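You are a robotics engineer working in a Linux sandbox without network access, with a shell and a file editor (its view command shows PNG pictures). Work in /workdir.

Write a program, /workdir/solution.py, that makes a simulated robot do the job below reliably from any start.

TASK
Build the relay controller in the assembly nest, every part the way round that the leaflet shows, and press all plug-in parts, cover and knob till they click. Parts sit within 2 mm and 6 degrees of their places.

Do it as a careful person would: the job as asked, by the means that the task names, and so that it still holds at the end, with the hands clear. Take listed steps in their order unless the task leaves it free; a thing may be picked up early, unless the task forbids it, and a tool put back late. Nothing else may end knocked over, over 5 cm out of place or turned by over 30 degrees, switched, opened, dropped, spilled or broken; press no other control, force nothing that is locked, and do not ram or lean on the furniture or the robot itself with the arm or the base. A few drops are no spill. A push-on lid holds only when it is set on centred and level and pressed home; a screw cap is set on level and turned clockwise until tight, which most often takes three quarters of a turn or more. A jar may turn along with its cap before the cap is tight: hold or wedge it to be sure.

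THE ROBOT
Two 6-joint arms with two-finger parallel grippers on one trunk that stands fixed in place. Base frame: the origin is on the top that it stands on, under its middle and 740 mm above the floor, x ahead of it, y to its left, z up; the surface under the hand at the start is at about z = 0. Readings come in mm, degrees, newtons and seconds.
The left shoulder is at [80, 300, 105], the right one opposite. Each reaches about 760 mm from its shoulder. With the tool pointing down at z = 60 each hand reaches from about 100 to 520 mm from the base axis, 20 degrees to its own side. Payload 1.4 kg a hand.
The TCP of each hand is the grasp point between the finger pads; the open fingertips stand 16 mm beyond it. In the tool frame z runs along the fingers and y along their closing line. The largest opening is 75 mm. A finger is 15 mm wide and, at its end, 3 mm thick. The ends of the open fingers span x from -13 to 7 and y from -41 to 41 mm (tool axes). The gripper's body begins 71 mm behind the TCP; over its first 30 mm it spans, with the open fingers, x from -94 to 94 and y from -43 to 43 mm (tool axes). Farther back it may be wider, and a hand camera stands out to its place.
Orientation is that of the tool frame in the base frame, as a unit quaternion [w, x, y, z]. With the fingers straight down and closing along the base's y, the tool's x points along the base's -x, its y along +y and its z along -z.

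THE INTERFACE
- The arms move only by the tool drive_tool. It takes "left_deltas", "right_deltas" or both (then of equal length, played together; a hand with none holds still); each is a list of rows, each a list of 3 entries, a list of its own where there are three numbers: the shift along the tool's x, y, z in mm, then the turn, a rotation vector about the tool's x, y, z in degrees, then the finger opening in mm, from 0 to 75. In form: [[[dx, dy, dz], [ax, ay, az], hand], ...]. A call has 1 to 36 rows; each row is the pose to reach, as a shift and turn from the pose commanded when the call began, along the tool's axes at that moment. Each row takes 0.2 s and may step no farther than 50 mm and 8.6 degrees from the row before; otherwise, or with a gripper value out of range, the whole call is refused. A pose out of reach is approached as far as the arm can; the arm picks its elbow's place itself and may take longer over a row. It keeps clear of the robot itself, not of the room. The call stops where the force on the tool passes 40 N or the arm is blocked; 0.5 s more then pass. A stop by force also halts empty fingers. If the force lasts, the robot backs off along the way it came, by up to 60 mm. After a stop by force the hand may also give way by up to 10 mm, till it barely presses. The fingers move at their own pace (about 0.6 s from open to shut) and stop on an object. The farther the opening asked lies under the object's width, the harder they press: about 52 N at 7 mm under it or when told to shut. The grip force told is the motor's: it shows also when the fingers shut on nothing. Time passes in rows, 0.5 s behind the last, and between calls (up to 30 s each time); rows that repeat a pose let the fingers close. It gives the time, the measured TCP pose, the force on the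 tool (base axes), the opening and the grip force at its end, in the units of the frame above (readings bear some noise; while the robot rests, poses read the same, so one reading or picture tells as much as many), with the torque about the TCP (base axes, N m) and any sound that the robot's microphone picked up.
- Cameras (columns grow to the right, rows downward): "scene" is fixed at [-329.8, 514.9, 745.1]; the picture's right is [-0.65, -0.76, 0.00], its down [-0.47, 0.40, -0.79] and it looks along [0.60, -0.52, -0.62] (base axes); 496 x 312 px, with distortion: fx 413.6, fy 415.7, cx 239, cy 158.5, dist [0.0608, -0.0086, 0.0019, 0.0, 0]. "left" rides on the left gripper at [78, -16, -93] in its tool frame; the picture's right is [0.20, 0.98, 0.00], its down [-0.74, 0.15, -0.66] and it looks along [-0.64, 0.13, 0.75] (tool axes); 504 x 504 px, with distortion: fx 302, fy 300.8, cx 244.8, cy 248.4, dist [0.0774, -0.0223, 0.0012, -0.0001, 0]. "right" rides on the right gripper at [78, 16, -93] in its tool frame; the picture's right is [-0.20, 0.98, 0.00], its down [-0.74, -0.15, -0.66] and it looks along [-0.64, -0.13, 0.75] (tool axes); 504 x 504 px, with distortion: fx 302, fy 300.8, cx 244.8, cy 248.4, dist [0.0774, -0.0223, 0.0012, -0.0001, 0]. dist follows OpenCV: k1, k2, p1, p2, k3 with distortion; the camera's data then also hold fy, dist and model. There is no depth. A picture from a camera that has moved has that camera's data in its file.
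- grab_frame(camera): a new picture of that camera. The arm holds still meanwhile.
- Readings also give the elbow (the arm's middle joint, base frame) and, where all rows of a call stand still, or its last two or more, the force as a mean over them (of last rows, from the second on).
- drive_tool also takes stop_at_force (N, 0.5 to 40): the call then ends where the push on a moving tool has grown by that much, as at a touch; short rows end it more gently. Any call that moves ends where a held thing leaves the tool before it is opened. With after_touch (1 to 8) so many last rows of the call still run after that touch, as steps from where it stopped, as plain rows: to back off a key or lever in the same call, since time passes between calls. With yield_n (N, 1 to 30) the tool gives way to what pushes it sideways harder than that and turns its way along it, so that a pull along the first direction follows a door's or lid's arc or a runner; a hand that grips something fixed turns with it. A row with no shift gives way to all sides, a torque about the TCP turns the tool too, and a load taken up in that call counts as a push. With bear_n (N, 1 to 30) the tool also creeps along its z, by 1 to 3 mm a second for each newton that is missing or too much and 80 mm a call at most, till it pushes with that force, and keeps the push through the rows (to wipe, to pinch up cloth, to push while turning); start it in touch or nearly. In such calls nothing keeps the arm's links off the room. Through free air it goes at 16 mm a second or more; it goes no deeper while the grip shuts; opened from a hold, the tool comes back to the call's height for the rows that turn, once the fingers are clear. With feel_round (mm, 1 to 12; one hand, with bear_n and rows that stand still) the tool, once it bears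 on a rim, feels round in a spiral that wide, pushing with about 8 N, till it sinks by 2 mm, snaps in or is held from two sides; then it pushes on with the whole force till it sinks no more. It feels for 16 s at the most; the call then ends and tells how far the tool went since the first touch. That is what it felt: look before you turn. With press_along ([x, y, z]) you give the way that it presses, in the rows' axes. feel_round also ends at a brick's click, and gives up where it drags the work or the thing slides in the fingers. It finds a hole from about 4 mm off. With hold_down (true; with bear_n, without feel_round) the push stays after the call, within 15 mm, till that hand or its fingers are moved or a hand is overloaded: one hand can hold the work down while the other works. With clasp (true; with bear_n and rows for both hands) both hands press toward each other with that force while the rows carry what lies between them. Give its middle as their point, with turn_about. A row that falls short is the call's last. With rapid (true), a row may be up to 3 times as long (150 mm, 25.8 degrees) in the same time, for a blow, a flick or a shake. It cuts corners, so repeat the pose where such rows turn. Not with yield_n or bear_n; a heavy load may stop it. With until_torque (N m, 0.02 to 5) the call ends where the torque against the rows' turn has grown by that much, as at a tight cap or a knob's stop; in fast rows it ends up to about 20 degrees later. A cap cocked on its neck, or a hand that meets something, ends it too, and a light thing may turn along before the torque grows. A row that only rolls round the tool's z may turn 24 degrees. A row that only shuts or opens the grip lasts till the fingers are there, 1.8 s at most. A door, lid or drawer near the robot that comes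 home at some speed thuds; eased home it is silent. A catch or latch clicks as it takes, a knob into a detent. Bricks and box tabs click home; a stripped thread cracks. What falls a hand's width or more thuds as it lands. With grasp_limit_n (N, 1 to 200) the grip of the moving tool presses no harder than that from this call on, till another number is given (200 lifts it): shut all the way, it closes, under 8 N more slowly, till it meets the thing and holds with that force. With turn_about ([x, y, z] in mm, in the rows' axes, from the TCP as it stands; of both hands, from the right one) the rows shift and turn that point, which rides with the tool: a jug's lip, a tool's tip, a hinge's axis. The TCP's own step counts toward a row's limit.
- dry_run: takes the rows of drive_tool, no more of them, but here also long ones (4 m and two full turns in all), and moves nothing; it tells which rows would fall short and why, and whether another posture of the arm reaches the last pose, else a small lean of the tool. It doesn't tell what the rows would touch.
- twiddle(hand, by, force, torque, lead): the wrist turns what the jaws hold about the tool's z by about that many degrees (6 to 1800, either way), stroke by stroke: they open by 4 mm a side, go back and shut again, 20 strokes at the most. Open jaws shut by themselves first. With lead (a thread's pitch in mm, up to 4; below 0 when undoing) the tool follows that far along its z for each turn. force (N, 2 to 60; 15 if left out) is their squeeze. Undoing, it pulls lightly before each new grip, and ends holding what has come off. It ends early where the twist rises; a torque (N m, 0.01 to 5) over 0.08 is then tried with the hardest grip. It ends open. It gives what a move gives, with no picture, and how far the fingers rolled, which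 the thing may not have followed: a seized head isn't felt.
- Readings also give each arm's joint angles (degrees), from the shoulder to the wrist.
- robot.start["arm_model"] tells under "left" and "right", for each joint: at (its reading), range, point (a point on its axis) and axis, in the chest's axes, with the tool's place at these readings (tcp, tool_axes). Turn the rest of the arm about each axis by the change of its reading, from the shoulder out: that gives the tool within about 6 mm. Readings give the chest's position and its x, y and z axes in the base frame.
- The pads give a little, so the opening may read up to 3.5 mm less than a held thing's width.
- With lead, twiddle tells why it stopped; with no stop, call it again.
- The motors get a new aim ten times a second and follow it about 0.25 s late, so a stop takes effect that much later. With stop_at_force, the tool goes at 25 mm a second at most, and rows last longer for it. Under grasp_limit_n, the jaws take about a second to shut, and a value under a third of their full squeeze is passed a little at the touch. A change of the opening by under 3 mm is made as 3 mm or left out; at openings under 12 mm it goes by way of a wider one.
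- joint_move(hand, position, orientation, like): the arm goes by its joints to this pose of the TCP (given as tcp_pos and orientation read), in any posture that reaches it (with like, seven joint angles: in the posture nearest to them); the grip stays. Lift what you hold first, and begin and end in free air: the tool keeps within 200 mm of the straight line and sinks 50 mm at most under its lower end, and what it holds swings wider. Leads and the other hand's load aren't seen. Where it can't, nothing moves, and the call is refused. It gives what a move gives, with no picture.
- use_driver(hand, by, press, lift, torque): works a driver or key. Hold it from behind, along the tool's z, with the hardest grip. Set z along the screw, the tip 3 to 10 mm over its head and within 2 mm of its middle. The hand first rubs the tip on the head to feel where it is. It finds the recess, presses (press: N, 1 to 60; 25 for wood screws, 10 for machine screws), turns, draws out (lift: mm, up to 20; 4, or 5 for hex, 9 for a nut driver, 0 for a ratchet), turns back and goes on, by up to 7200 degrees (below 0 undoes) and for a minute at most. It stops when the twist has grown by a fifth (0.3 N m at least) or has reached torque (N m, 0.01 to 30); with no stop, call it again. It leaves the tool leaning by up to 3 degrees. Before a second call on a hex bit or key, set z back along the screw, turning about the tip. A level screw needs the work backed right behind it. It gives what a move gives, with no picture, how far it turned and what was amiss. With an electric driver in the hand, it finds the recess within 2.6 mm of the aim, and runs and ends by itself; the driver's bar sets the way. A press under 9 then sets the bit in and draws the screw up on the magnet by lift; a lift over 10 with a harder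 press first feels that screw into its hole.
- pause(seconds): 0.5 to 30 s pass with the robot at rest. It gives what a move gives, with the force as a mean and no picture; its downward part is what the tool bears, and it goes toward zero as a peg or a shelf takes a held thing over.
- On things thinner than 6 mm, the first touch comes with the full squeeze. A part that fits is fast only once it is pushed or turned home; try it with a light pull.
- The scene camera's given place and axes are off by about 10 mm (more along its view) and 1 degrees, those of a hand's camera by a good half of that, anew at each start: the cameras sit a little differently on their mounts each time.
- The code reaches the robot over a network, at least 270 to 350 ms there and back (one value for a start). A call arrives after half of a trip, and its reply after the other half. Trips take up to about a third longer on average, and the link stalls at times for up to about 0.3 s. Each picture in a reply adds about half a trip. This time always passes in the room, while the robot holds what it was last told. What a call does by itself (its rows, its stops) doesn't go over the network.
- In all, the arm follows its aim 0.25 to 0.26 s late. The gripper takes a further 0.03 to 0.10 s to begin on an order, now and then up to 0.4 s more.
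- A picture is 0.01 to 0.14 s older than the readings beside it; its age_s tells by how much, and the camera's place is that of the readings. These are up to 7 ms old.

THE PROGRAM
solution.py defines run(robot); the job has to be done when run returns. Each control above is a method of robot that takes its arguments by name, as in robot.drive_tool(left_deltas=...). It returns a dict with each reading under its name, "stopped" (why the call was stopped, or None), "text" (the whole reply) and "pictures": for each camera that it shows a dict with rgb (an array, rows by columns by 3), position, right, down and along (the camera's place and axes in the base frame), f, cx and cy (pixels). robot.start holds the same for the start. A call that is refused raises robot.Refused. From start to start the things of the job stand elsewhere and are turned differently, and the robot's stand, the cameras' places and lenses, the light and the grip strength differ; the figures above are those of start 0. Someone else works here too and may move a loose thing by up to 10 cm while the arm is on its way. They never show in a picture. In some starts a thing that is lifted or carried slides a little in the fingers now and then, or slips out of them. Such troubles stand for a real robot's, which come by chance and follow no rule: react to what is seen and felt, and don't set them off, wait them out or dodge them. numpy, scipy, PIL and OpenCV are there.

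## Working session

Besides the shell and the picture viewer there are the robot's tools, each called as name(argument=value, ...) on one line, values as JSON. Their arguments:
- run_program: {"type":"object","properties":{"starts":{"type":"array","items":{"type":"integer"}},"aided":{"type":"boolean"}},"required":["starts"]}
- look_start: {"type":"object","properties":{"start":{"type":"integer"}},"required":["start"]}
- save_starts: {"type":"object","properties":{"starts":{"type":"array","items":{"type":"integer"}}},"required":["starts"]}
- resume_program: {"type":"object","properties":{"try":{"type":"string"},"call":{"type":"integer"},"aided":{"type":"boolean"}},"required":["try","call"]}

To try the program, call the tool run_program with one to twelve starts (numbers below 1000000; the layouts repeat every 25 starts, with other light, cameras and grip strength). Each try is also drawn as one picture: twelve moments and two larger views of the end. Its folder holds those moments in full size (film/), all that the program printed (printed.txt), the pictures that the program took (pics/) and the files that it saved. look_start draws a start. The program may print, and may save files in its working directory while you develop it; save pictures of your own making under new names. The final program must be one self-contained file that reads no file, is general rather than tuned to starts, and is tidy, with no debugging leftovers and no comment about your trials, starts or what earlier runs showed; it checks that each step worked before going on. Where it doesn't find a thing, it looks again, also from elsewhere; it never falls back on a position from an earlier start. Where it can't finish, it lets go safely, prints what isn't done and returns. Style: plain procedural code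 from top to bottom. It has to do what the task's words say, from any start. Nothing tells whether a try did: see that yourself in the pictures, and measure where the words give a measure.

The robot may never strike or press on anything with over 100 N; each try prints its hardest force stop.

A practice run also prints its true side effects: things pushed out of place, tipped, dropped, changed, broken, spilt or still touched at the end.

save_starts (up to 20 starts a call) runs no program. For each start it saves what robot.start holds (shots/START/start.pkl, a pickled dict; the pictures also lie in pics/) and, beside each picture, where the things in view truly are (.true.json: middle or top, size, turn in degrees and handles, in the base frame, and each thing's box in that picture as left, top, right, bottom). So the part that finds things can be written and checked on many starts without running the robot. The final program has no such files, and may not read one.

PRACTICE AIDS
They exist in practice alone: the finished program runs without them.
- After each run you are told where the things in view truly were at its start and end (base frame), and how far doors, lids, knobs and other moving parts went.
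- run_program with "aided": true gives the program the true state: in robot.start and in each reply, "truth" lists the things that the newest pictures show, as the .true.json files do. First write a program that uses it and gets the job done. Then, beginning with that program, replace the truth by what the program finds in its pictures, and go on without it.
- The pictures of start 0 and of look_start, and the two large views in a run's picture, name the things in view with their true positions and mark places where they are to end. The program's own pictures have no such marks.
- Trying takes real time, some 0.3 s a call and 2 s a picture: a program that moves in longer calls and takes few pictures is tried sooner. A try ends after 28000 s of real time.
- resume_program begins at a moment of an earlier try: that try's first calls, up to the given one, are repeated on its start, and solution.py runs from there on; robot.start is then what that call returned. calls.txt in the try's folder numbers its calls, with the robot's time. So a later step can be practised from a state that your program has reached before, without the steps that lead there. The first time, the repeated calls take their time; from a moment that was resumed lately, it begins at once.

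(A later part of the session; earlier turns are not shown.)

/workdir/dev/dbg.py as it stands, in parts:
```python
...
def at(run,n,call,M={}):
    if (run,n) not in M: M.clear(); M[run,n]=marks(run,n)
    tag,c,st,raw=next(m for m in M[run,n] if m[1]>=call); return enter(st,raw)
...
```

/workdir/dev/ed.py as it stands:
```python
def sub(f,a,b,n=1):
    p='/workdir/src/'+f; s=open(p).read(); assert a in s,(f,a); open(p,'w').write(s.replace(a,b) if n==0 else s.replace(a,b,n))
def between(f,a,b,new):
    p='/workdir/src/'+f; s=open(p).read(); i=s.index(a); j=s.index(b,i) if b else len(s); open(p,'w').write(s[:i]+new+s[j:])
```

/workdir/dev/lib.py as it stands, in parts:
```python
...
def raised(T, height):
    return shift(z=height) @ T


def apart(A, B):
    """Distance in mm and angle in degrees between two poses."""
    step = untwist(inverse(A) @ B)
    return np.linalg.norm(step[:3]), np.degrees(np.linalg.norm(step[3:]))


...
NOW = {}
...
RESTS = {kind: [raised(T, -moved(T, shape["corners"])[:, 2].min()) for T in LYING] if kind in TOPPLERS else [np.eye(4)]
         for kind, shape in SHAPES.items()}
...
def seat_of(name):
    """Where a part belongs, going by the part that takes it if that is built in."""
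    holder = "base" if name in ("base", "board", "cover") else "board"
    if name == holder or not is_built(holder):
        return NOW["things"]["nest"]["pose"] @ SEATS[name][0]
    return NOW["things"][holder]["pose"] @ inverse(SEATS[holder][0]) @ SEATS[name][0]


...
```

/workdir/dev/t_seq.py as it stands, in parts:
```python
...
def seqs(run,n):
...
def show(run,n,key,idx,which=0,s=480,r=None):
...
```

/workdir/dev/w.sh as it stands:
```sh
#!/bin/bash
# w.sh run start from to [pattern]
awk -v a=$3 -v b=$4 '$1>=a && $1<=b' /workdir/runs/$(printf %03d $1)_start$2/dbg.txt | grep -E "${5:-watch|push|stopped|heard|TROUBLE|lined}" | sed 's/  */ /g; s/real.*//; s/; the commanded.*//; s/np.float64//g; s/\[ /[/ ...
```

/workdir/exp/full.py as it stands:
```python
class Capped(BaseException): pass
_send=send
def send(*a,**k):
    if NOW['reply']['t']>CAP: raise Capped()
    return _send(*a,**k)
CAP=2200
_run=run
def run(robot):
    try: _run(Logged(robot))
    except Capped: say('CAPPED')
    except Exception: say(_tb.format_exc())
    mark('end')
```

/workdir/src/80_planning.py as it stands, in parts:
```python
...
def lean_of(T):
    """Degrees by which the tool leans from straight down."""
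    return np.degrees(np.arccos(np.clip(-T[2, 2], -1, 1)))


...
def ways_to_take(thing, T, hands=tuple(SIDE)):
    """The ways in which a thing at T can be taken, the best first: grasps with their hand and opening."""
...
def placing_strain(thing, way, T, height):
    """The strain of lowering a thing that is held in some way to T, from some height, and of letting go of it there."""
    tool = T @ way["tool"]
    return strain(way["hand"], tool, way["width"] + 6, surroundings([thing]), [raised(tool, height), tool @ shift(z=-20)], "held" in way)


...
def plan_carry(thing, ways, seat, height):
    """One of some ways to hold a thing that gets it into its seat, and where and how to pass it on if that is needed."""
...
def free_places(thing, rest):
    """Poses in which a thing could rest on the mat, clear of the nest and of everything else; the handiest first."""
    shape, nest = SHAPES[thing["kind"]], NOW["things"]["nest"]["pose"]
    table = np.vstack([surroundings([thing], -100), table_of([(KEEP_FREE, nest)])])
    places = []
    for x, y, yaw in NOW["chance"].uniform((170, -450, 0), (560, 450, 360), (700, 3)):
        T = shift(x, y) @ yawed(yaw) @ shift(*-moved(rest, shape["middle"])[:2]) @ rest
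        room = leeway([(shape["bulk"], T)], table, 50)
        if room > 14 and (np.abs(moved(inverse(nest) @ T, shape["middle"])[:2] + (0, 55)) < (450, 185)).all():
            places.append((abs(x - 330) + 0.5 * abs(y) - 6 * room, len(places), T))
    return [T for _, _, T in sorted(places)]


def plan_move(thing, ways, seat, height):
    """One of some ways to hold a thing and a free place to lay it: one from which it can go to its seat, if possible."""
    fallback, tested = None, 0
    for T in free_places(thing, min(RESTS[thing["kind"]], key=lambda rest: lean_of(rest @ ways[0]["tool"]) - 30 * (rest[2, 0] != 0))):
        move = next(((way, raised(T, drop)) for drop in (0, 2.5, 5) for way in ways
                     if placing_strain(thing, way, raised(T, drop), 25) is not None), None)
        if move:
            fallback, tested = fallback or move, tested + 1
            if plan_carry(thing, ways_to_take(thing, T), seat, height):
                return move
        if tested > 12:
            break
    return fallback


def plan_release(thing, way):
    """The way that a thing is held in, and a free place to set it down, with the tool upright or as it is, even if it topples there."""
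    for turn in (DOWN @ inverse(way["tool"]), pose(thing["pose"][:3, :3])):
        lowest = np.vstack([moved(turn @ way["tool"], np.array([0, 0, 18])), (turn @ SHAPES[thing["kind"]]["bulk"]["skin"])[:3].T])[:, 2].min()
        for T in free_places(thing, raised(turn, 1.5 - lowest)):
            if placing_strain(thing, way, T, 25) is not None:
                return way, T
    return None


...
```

```bash
cd /workdir/dev && python - <<'E'
from ed import *
between('80_planning.py','def plan_move','def plan_release','''def plan_move(thing, ways, seat, height):
    """One of some ways to hold a thing and a free place to lay it: one from which it can go to its seat, if possible."""
    moves = []
    for T in free_places(thing, min(RESTS[thing["kind"]], key=lambda rest: lean_of(rest @ ways[0]["tool"]) - 30 * (rest[2, 0] != 0))):
        if len(moves) < 30 and sum(apart(T, tried)[0] < 70 for _, tried in moves) < 3:
            move = next(((way, raised(T, drop)) for drop in (0, 2.5, 5) for way in ways
                         if placing_strain(thing, way, raised(T, drop), 25) is not None), None)
            if move and plan_carry(thing, ways_to_take(thing, T), seat, height):
                return move
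            moves += [move] if move else []
    return min(moves, key=lambda move: abs(move[1][1, 3]), default=None)


''')
sub('80_planning.py','0.5 * abs(y) - 6 * room','0.6 * abs(y) - 5 * room')
E
cd .. && ./build.sh exp/full.py; cd dev; python - <<'E'
from dbg import *
at(24,403,418)
th=NOW['things']['teal relay']; NOW['doubt']=0
for k in range(4):
    t=time.time(); ways=ways_to_take(th,th['pose'])[:12]; mv=plan_move(th,ways,seat_of('teal relay'),16); print(mv[0]['cost'],mv[1][:3,3],bool(plan_carry(th,ways_to_take(th,mv[1]),seat_of('teal relay'),16)),time.time()-t)
E
./w.sh 24 423 580 950 "watch|push|stopped|heard|TROUBLE|aim|carry|held q" | cut -c1-110 | awk '{$2="";print}' | grep -B1 -A1 -E "push|TROUB|carry" | grep -v -E "^--|push" | awk 'NR<=36'
```

```text
8.699999999999996 [269.6  -64.49   6.1 ] True 1.542201280593872
99.37818515927971 [ 280.1  -101.22    6.1 ] True 1.4765064716339111
20.595595243162286 [285.19 -56.14   6.1 ] True 1.705399513244629
20.595595243162286 [289.19 -61.93   6.1 ] True 1.1439714431762695
590  watch [-0.2 1.3 7.9 -0.5 -1.3 0.4]
595  watch [-2. 1.4 7.9 -0.6 -0.7 0.3]
602  watch [0.6 0.5 8.1 -0.6 1.1 -0.4]
607  watch [-0.6 1.3 8.5 -0.5 0.8 -0.1]
616  watch [0.1 -2.5 8.5 -0.3 0.3 0.2]
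621  watch [-0.1 -2.7 8.6 -0.9 0.4 -0.2]
630  watch [0.9 -0.5 8.2 -0.6 0.7 -0.2]
635  watch [0.4 -0.5 8.3 -0.7 1.4 -0.4]
648  watch [-1.1 -0.2 8. -0.1 0.2 0. ]
653  watch [-1.6 -0.4 8. -0.7 0. 0.1]
664  watch [0.5 -1.8 8.2 -0.5 -0.3 -0.2]
669  watch [0.1 -1.9 8.2 -0.8 -0.5 -0.1]
676  watch [0.8 -1.7 8.3 -0.7 -0.2 0. ]
681  watch [-0.4 -1. 8.1 -0.6 0. -0.2]
688  watch [-0.8 0.1 7.9 -0.6 -0.1 -0.1]
693  watch [-1.1 0. 8.1 -0.6 0.4 -0. ]
705  watch [0.7 -0.3 8.2 -0.5 0. -0.2]
710  watch [0.3 -0.3 8.2 -0.8 -0.1 -0.3]
717  watch [-0. 1.1 8.4 -0.3 -1.1 -0. ]
722  watch [-0.4 1. 8.5 -0.4 -1.7 0.1]
724  TROUBLE the green plug doesn't go in
729  held q 0.70 [0.7] [-1.3 -1.3 4.8 0.9 -5.8 0.3] 12
736  carry green plug ('right', 23) None
745  held q 0.69 [0.69] [-3.2 0.4 1.8 0.1 2.6 0.4] 2
745  carry green plug ('right', 0) None
749  watch [0.4 2.6 24.4 0.1 -1.6 0. ]
757  watch [-1.4 -0.7 8.3 -0.6 6.1 0.3]
762  watch [-1.7 -0.7 8.6 -0.9 6.3 0.3]
769  watch [-0.4 0.6 8.1 -0.1 0.6 -0. ]
774  watch [-0.6 0.3 8.2 -0.6 0.4 -0.4]
782  watch [1.1 0.3 8.3 -0. 0.4 -0. ]
787  watch [0. 0.4 8.3 -0.7 0.3 -0.4]
794  watch [2.6 0.4 8.5 0. -0. 0.2]
799  watch [2.6 0.5 8.7 0. -0.9 -0. ]
806  watch [-0.5 -0.9 8.1 -0.3 0.4 -0.1]
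811  watch [-0.7 -0.9 8.2 -0.3 0.5 -0.4]
```

```bash
cd /workdir/dev && ./w.sh 24 423 551 950 "green plug [0-9]|move|carry|TROUBLE|final|held q" | cut -c1-120 | awk '{$2="";print}';  ./w.sh 24 423 905 950 "watch|push|heard"; python - <<'E' >/dev/null
from t_seq import *
S=[q[:2] for q in seqs(24,423) if 'green' in q[0]]
ims=show(24,423,'green',[2],0,s=500,r=45)+show(24,423,'green',[2],1,s=500,r=45)+show(24,423,'green',[2],2,s=500,r=45)
ims=[cv2.resize(i,(500,500)) for i in ims]
cv2.imwrite('../v/a.png',np.vstack([np.hstack(ims[0::2]),np.hstack(ims[1::2])])[:,:,::-1])
E
```

```text
554  green plug 1 right q 0.72 lead 137 [171.8 -96. 7.1] [-1. 0.01 -0.01]
556  green plug 2 right q 0.73 lead 211 [172.5 -96.1 6.1] [-1. 0. -0.02]
556  carry green plug ('left', 13) 21
566  held q 0.71 [0.71] [-1.8 0.2 0.5 -0.3 -0.6 0.2] 2
566  carry green plug ('left', 0) 21
568  held q 0.77 [0.77] [0.2 1.5 -0.7 -0.2 -0.4 0. ] 2
578  held q 0.69 [0.69] [-1.7 -1.3 -0. 0.4 0.1 -0.1] 2
578  carry green plug ('right', 0) None
598  held q 0.75 [0.62, 0.81] [-0.3 0.1 0. 0.2 4.5 0.2] 16
724  TROUBLE the green plug doesn't go in
726  move green plug ('right', 0, array([302.04, 121.23, 0. ])) False
729  held q 0.70 [0.7] [-1.3 -1.3 4.8 0.9 -5.8 0.3] 12
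734  green plug 1 right q 0.71 lead 26 [301.4 122.6 -0.1] [0.03 -0. 1. ]
736  green plug 2 right q 0.75 lead 212 [300.4 122.9 -0.6] [-0.04 -0. 1. ]
736  carry green plug ('right', 23) None
745  held q 0.69 [0.69] [-3.2 0.4 1.8 0.1 2.6 0.4] 2
745  carry green plug ('right', 0) None
757  held q 0.77 [0.72, 0.8] [0.1 -0.1 -0.1 0.2 4.9 -0.2] 16
879  TROUBLE the green plug doesn't go in
881  move green plug ('right', 0, array([421.92, -33.09, 0. ])) False
884  held q 0.63 [0.63] [0.4 0.1 1.1 -0. 0.2 -0.1] 12
891  green plug 1 right q 0.85 lead 113 [412.8 -29.1 2.6] [1. 0.01 0.05]
893  green plug 2 right q 0.84 lead 220 [413.2 -29.9 3.5] [1. 0.01 0.04]
893  carry green plug ('left', 39) 39
903  held q 0.84 [0.84] [-1.5 0.5 -1.3 0.1 0.5 -0.3] 2
903  carry green plug ('left', 0) 44
905  held q 0.84 [0.84] [-0.5 0.2 -0. 0.1 0.1 0. ] 2
914  held q 0.66 [0.66] [0. 0.7 0.9 -0.3 -0.1 0.3] 2
914  carry green plug ('right', 0) None
945  final green plug [-2.97 0.3 -0.06]
945  ## final green plug
 919 1596 watch [1.8 1.7 20.7 -0.2 0.1 0. ]
 922 1598 watch [-0.3 -0. 18.8 -0.2 1.9 -0. ]
 928 1605 watch [0.9 -1. 7.5 -0.2 0.4 -0.2]
 929 1609 push 22 [-0.9, -1.6, 25.1]
 933 1612 watch [0.8 -0.4 7.4 0.4 0.2 -0.2]
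 936 1614 watch [-0. 0.8 9.3 0.5 -0.3 -0.2]
 940 1619 watch [-0.9 -0.3 6.5 -0.2 0.7 0.1]
 941 1623 heard snap
 941 1623 push 22 [0.3, -0.1, 24.5]
 945 1625 watch [-3. 0.3 -0.1 0.2 3.3 -0.1]
```

View /workdir/v/a.png

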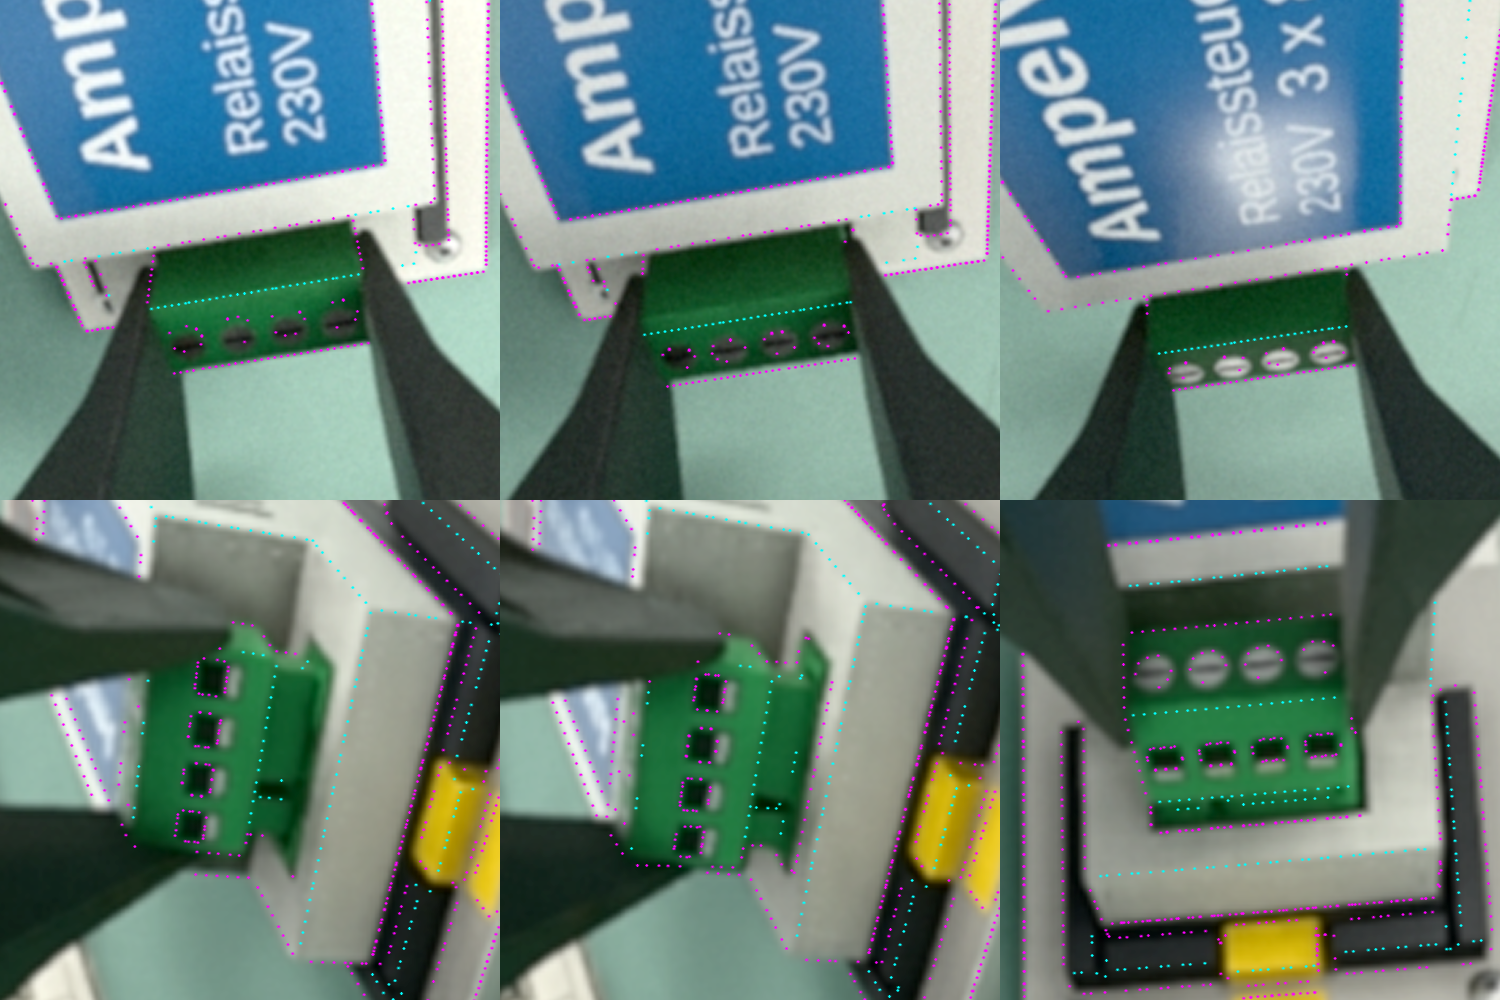

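```bash
cd /workdir; ls; wc -l src/*.py; cat build.sh; cat exp/full.py; ls runs | tail -15
```

```text
build.sh
dev
exp
pics
runs
shots
solution.py
src
src_ctx5
src_ctx6
src_r20
src_r21
src_r22
src_r24
start0
v
    92 src/10_geometry.py
   187 src/20_arms.py
   195 src/30_shapes.py
    83 src/35_bulk.py
   414 src/40_vision.py
    84 src/50_calibration.py
   211 src/60_motion.py
   309 src/70_finding.py
   226 src/80_planning.py
   171 src/85_handling.py
   310 src/90_job.py
  2282 total
#!/bin/bash
# build.sh [experiment file]  -> lib.py (library only) and solution.py
cd /workdir
python - "$@" <<'P'
import glob,sys
lib='\n\n'.join(open(f).read() for f in sorted(glob.glob('src/*.py')))
open("dev/lib.py","w").write(lib+"\n\nLOUD=[]\ndef say(*a): LOUD and print(*a)\ndef mark(*a): pass\n")
import re
if sys.argv[1:]==['final']: lib=''.join(l for l in lib.splitlines(True) if not re.match(r'\s*(say|mark)\(',l))
if len(sys.argv)>1: open('solution.py','w').write(lib if sys.argv[1]=='final' else lib+'\n\n'+open('dev/logger.py').read()+'\n\n'+open(sys.argv[1]).read())
P
class Capped(BaseException): pass
_send=send
def send(*a,**k):
    if NOW['reply']['t']>CAP: raise Capped()
    return _send(*a,**k)
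CAP=2200
_run=run
def run(robot):
    try: _run(Logged(robot))
    except Capped: say('CAPPED')
    except Exception: say(_tb.format_exc())
    mark('end')
022_start315
022_start317
023_start9
024_start403
024_start404
024_start407
024_start408
024_start409
024_start410
024_start413
024_start414
024_start417
024_start418
024_start423
024_start424
```

```bash
cd /workdir; cat src/90_job.py
```

```text
# ---------------------------------------------------------------- the job

# For each part: its seat in the nest's frame; the heights above the seat at which it is lined up, the last one a little
# above where it would be stopped if it missed; and the height below which it must have found its way in.
SEATS = {"base": (shift(z=8), (18, 10.5), 5),
         "board": (shift(z=14), (19, 10.5), 5),
         "yellow relay": (shift(RELAY_XS[0], 0, 16), (16, 9), 5),
         "teal relay": (shift(RELAY_XS[1], 0, 16), (16, 9), 5),
         "second yellow relay": (shift(RELAY_XS[2], 0, 16), (16, 9), 5),
         "fuse": (shift(FUSE_X, 0, 16.3), (16, 9), 4.8),
         "display": (shift(48, 0, 29.5), (17, 9.5), 5.3),
         "cover": (shift(z=16.7), (58, 22, 14), 5),
         "knob": (shift(48, -12, 56), (17, 10), 5.5),
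         "orange plug": (shift(88, 0, 23.8), (18, 11), 6.7),
         "green plug": (shift(-88, 0, 23.8) @ yawed(180), (18, 11), 6.7)}
LAID_IN = ("base", "board")
ATTEMPTS = 10
PECKS = 10
SPOTS = np.mgrid[-10:11, -10:11].reshape(2, -1).T * 0.35


def is_built(name):
    return name in NOW["things"] and NOW["things"][name]["built"]


def seat_of(name):
    """Where a part belongs, going by the part that takes it if that is built in."""
    holder = "base" if name in ("base", "board", "cover") else "board"
    if name == holder or not is_built(holder):
        return NOW["things"]["nest"]["pose"] @ SEATS[name][0]
    return NOW["things"][holder]["pose"] @ inverse(SEATS[holder][0]) @ SEATS[name][0]


def register(name, pictures):
    """Fits the assembly and the held part to some pictures at once; gives what each picture showed of the held part.

    Unknown are five twists about the named part's seat: of each arm, of the housing in the nest, of the board in the
    housing, and of the part in the fingers.
    """
    things, seat, holder = NOW["things"], twist(untwist(seat_of(name))), next(iter(NOW["held"]), None)
    housing = [part for part in ("base", "cover") if is_built(part)]
    bodies = [(["nest"], (0, 0, 0, 0, 0), (0.3, 0.7, 0.1)), (housing, (0, 0, 1, 0, 0), (0.3, 0.7, 0.1)),
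              ([part for part in PARTS if is_built(part) and part not in housing], (0, 0, 1, 1, 0), (0.2, 0.7, 0.1)),
              ([name] * bool(holder), (holder == "left", holder == "right", 0, 0, 1), (0.2, 1.2 if name in LARGE else 2.5, 0.2))]
    bodies = [(names, np.array(signs), play, joined([(SHAPES[kind_of(each)], inverse(things[names[0]]["pose"]) @ things[each]["pose"])
                                                     for each in names])) for names, signs, play in bodies if names]
    unsure = [min(1, 0.15 + 0.5 * (hand == holder) + stride(NOW["joints"][hand], NOW["registered"].get(hand, 0)) / 100) for hand in SIDE]
    pads = adjoint(inverse(seat) @ tool_pose(holder or "left") @ shift(z=10))
    state, offsets = np.zeros(30), {}
    for width in (7, 4, 2.5, 1.4, 0.8):
        slide = np.diag(variances([0.4, 0.4, 0.02, 0.02, 0.02, 0.12])) * (1 if width < 3 else 0.02)
        doubts = block_diag(*[np.diag(variances([2.5, 2.5, 2, 0.5, 0.5, 0.6])) * share ** 2 for share in unsure], slide, slide,
                            pads @ np.diag(variances([2, 1, 2, 1, 1.5, 1])) @ pads.T)
        follow_hands()
        terms = []
        for picture, (names, signs, play, shape) in itertools.product(pictures, bodies):
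            view, before = (picture["hand"], names[0]), offsets.get((picture["hand"], names[0]), np.zeros(6))
            term = edge_term(views_of(names, [picture])[0], shape, seat @ twist(before), inverse(seat) @ things[names[0]]["pose"],
                             width, play, signs - np.eye(5)[list(SIDE).index(picture["hand"])])
            terms += [dict(term, view=view, before=before)] if term else []
        step = best_step(terms, np.linalg.inv(doubts), state, width)
        state, offsets = state + step, {term["view"]: term["offset"] for term in terms}
        for k, hand in enumerate(SIDE):
            learnt = NOW["learnt"][hand]
            learnt[STAND] = untwist(seat @ twist(step[6 * k:][:6]) @ inverse(seat) @ twist(learnt[STAND]))
        for names, signs, _, _ in bodies:
            for each in names:
                things[each]["pose"] = seat @ twist(signs @ step.reshape(5, 6)) @ inverse(seat) @ things[each]["pose"]
        if holder:
            things[name]["grip"] = inverse(tool_pose(holder)) @ things[name]["pose"]
    NOW["registered"] = {picture["hand"]: picture["joints"] for picture in pictures}
    sightings = [sighting_of(term) for term in terms]
    fixed = [s for s in sightings if not holder or s["view"][1] != name]
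    say("   reg", " ".join("%s.%s %d/%d" % (s["view"][0][0], s["view"][1][:5], s["found"], s["sought"]) for s in sightings), *[np.round(v, 1) for v in state.reshape(5, 6)[:, :3]])
    if share_found(fixed) < 0.35 or sum(s["found"] for s in fixed) < 50:
        raise Trouble(f"the seat of the {name} isn't where it was")
    return [s for s in sightings if holder and s["view"][1] == name]


def post_watch(hand, name):
    """Puts the free hand's camera where it sees a part's seat from the side, as one camera can't judge depth."""
    seat, grip = seat_of(name), NOW["held"][hand]["grip"]
    postures = [NOW["joints"][hand], joints_for(hand, seat @ inverse(grip), -2)]
    own = unit((seat @ inverse(grip) @ camera_seat(hand) - seat)[:3, 3])

    avoid = [bulk for q in postures if q is not None for bulk in arm_bulks(hand, q)]
    shape = SHAPES[kind_of(name)]
    screens = table_of(arm_bulks(hand, postures[0])[:4] + [(SHAPES[t["kind"]]["bulk"], t["pose"]) for t in NOW["things"].values() if t["built"]]
                       + [(FLOOR, np.eye(4))])
    corners = moved(raised(seat, SEATS[name][1][-1]), shape["middle"] + 0.8 * np.array(box(*shape["half"])))

    def dislike(toward):
        lines = corners[:, None] + np.arange(3, 60, 4)[:, None] * toward
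        hidden = ((screens[..., :3] @ lines.reshape(-1, 3).T + screens[..., 3:]).max(1).min(0) < 0).reshape(8, -1).any(1).mean()
        return 500 / np.linalg.norm(np.cross(toward, own)) + 300 * abs(toward @ seat[:3, 0]) + 400 * abs(toward[2] - 0.55) + 900 * hidden

    go_to_one(viewpoints([OTHER[hand]], seat[:3, 3], 190, dislike, avoid), 0)


def watch(hand, name):
    """Learns from both cameras where the held part is; gives how far the corners of its underside are from their places."""
    held_by(hand)
    pictures = [snap(hand), snap(OTHER[hand])]
    telling = 1 if name in LARGE else 2
    if least_share(register(name, pictures)[:telling]) < 0.55:
        check_held(hand, pictures[:telling])
        register(name, pictures)
    thing, seat = NOW["held"][hand], seat_of(name)
    say("   watch", np.round(untwist(inverse(seat) @ thing["pose"]) * [1, 1, 1, 57, 57, 57], 1))
    underside = SHAPES[thing["kind"]]["corners"][::2] * (name != "knob")
    return moved(inverse(seat) @ thing["pose"], underside) - underside


def ways_to_hold(thing):
    return [way_held(hand) for hand in NOW["held"]] or ways_to_take(thing, thing["pose"])


def put_aside(thing):
    """Lays a part on a free place, from which it can be built in; if the fingers can't get round it, drags it a little."""
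    name, ways = thing["name"], ways_to_hold(thing)[:12]
    move = ways and plan_move(thing, ways, seat_of(name), SEATS[name][1][0])
    if not move and NOW["held"]:
        move = plan_release(thing, ways[0])
    pull = not move and not NOW["held"] and plan_drag(thing)
    say("move", name, move and (move[0]["hand"], move[0].get("cost"), move[1][:3, 3]), pull and (pull[0], lean_of(pull[1]), pull[2]))
    if pull:
        drag(thing, *pull)
    elif move:
        if not NOW["held"]:
            take(thing, move[0])
        lay_down(move[0]["hand"], move[1])
    else:
        raise Trouble(f"the {name} can't be moved")


def clear_nest():
    """Moves the parts that lie on the nest or against it."""
    nest = NOW["things"]["nest"]
    for _ in range(6):
        picture = look_at(middle_of(nest), 260)
        if picture is None:
            break
        refresh(picture)
        gather(PARTS, [picture])
        zone = table_of([(KEEP_FREE, nest["pose"])])

        def in_the_way(name):
            return leeway([(SHAPES[kind_of(name)]["bulk"], NOW["things"][name]["pose"])], zone) < 0

        names = [name for name in PARTS[1:] if name in NOW["things"] and in_the_way(name)]
        if not names:
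            return
        for name in NOW["chance"].permutation(names).tolist() if NOW["doubt"] else names:
            thing = locate(name)
            if in_the_way(name):
                put_aside(thing)
    raise Trouble("the nest can't be cleared")


def fetch(name):
    """Gets a part into a hand that can build it in, by way of the other hand or of another place if need be; gives that hand."""
    for _ in range(10):
        thing = NOW["things"][name] if NOW["held"] else locate(name)
        way, place, taking = plan_carry(thing, ways_to_hold(thing), seat_of(name), SEATS[name][1][0]) or (None, None, None)
        say("carry", name, way and (way["hand"], round(way["cost"])), taking and round(taking["cost"]))
        if way is None:
            put_aside(thing)
        elif not NOW["held"]:
            mark("plan " + name)
            take(thing, way)
        elif taking:
            pass_on(way["hand"], place, taking)
        else:
            return way["hand"]
    raise Trouble(f"the {name} can't be brought to its seat")


def likeliest_spot(missed):
    """Where beside its seat a part will most likely go in, if it didn't at some spots."""
    def nearness(spots):
        return np.exp(-((SPOTS[:, None] - np.reshape(spots, (-1, 2))) ** 2).sum(2) / 1.3)

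    odds = np.exp(-np.linalg.norm(SPOTS / 0.55, axis=1)) * (1 - 0.8 * nearness(missed)).prod(1)
    return SPOTS[(nearness(SPOTS) @ odds).argmax()]


def insert(hand, name):
    """Sets the held part down on its seat, here and there till it sinks in; then presses it home and lets go of it."""
    thing, (_, heights, entered) = held_by(hand), SEATS[name]
    underside, missed, drift = SHAPES[thing["kind"]]["corners"][::2], [], np.zeros(2)

    def tool_at(*offset):
        return seat_of(name) @ shift(*offset) @ inverse(thing["grip"])

    reach(hand, tool_at(0, 0, heights[0]))
    post_watch(hand, name)
    for peck in range(PECKS):
        aim = likeliest_spot(missed) - drift
        for height in heights[-1 if peck else 0:]:
            watch(hand, name)
            settle(hand, tool_at(*aim, height), moved(thing["grip"], underside), 0.9 if height == heights[-1] else 2.5)
        say("aim", aim)
        mark("lined " + name)
        glide(hand, tool_at(*aim, -1.5), 3)
        off = watch(hand, name)
        missed.append(off[:, :2].mean(0))
        drift += ((missed[-1] - aim).clip(-3, 3) - drift) / (peck + 2.5)
        for step, forces in enumerate([[8]] if name in LAID_IN else [[22], [28, 32]]):
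            if not NOW["clicks"] and (off[:, 2].max() < entered or step == 0 and np.abs(missed[-1]).max() < 3):
                push(hand, moved(thing["grip"], np.zeros(3)), forces)
                off = off if NOW["clicks"] else watch(hand, name)
        if NOW["clicks"] or np.abs(off[:, :2]).max() < 3 and off[:, 2].max() < (3 if name in LAID_IN else entered - 1):
            say("final", name, watch(hand, name).mean(0))
            mark("final " + name)
            let_go(hand, seat_of(name))["built"] = True
            return
        glide(hand, raised(tool_pose(hand), heights[-1] + 1 - off[:, 2].max()), 4)
    glide(hand, raised(tool_pose(hand), heights[0] - heights[-1]))
    raise Trouble(f"the {name} doesn't go in")


def press_home(name):
    """Presses on a part in its seat with the shut fingertips."""
    thing = NOW["things"][name]
    touch = plan_touch(thing, top_of(thing), (0, 0, 0), (0, 12, 24))
    if touch is None:
        raise Trouble(f"the {name} can't be pressed")
    hand, T = touch
    reach(hand, raised(T, 20), 0)
    register(name, [snap(hand)])
    settle(hand, raised(T, 8), FINGERTIPS, 1.5)
    glide(hand, T, 4)
    push(hand, FINGERTIPS[0], [22, 28, 32])
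    glide(hand, raised(T, 20))


def build_in(name):
    """Gets a part into its seat; tells whether it is now built in for good. One that won't click is taken out next time."""
    if not is_built(name):
        if name == "base":
            clear_nest()
        hand = fetch(name)
        mark("held " + name)
        NOW["clicks"] = 0
        insert(hand, name)
    if name in LAID_IN:
        return True
    for _ in range(2):
        if not NOW["clicks"]:
            press_home(name)
    NOW["things"][name]["built"] = NOW["clicks"] > 0
    return NOW["clicks"] > 0


def free_hands():
    """Lays aside what is still held."""
    for hand in list(NOW["held"]):
        set_jaws(hand, 0)
        put_aside(held_by(hand))


def park():
    """Takes both hands clear of the work."""
    for hand in SIDE:
        if not go_to_one([(hand, q) for q in PARKINGS]):
            glide(hand, raised(tool_pose(hand), 30))
            raise NoWay(f"there is no clear way for the {hand} arm")


def assemble(name):
    """Builds one part in, again and again if need be, and less and less in the same way; tells whether it worked."""
    for attempt in range(ATTEMPTS):
        try:
            NOW["doubt"] = min(12 * attempt, 40)
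            calibrate()
            free_hands()
            if attempt % 3 == 2:
                park()
            if build_in(name):
                mark("built " + name)
                return True
        except (Trouble, NOW["robot"].Refused) as trouble:
            say("TROUBLE", trouble)
            mark("trouble " + name)
    return False


def withdraw():
    """Lets go of what is still held, if need be right where it is, and parks the arms."""
    for attempt in range(6):
        try:
            for hand, thing in list(NOW["held"].items()) if attempt > 2 else []:
                T = sunk(thing, tool_pose(hand) @ thing["grip"])
                if attempt == 3:
                    glide(hand, T @ inverse(thing["grip"]))
                let_go(hand, T)
            free_hands()
            return park()
        except (Trouble, NOW["robot"].Refused) as trouble:
            print(f"Withdrawing: {trouble}")


def run(robot):
    begin(robot)
    left = list(PARTS)
    if survey():
        while left and assemble(left[0]):
            left.pop(0)
    withdraw()
    print("Not built in: " + ", ".join(left) if left else "The relay controller is built.")
```

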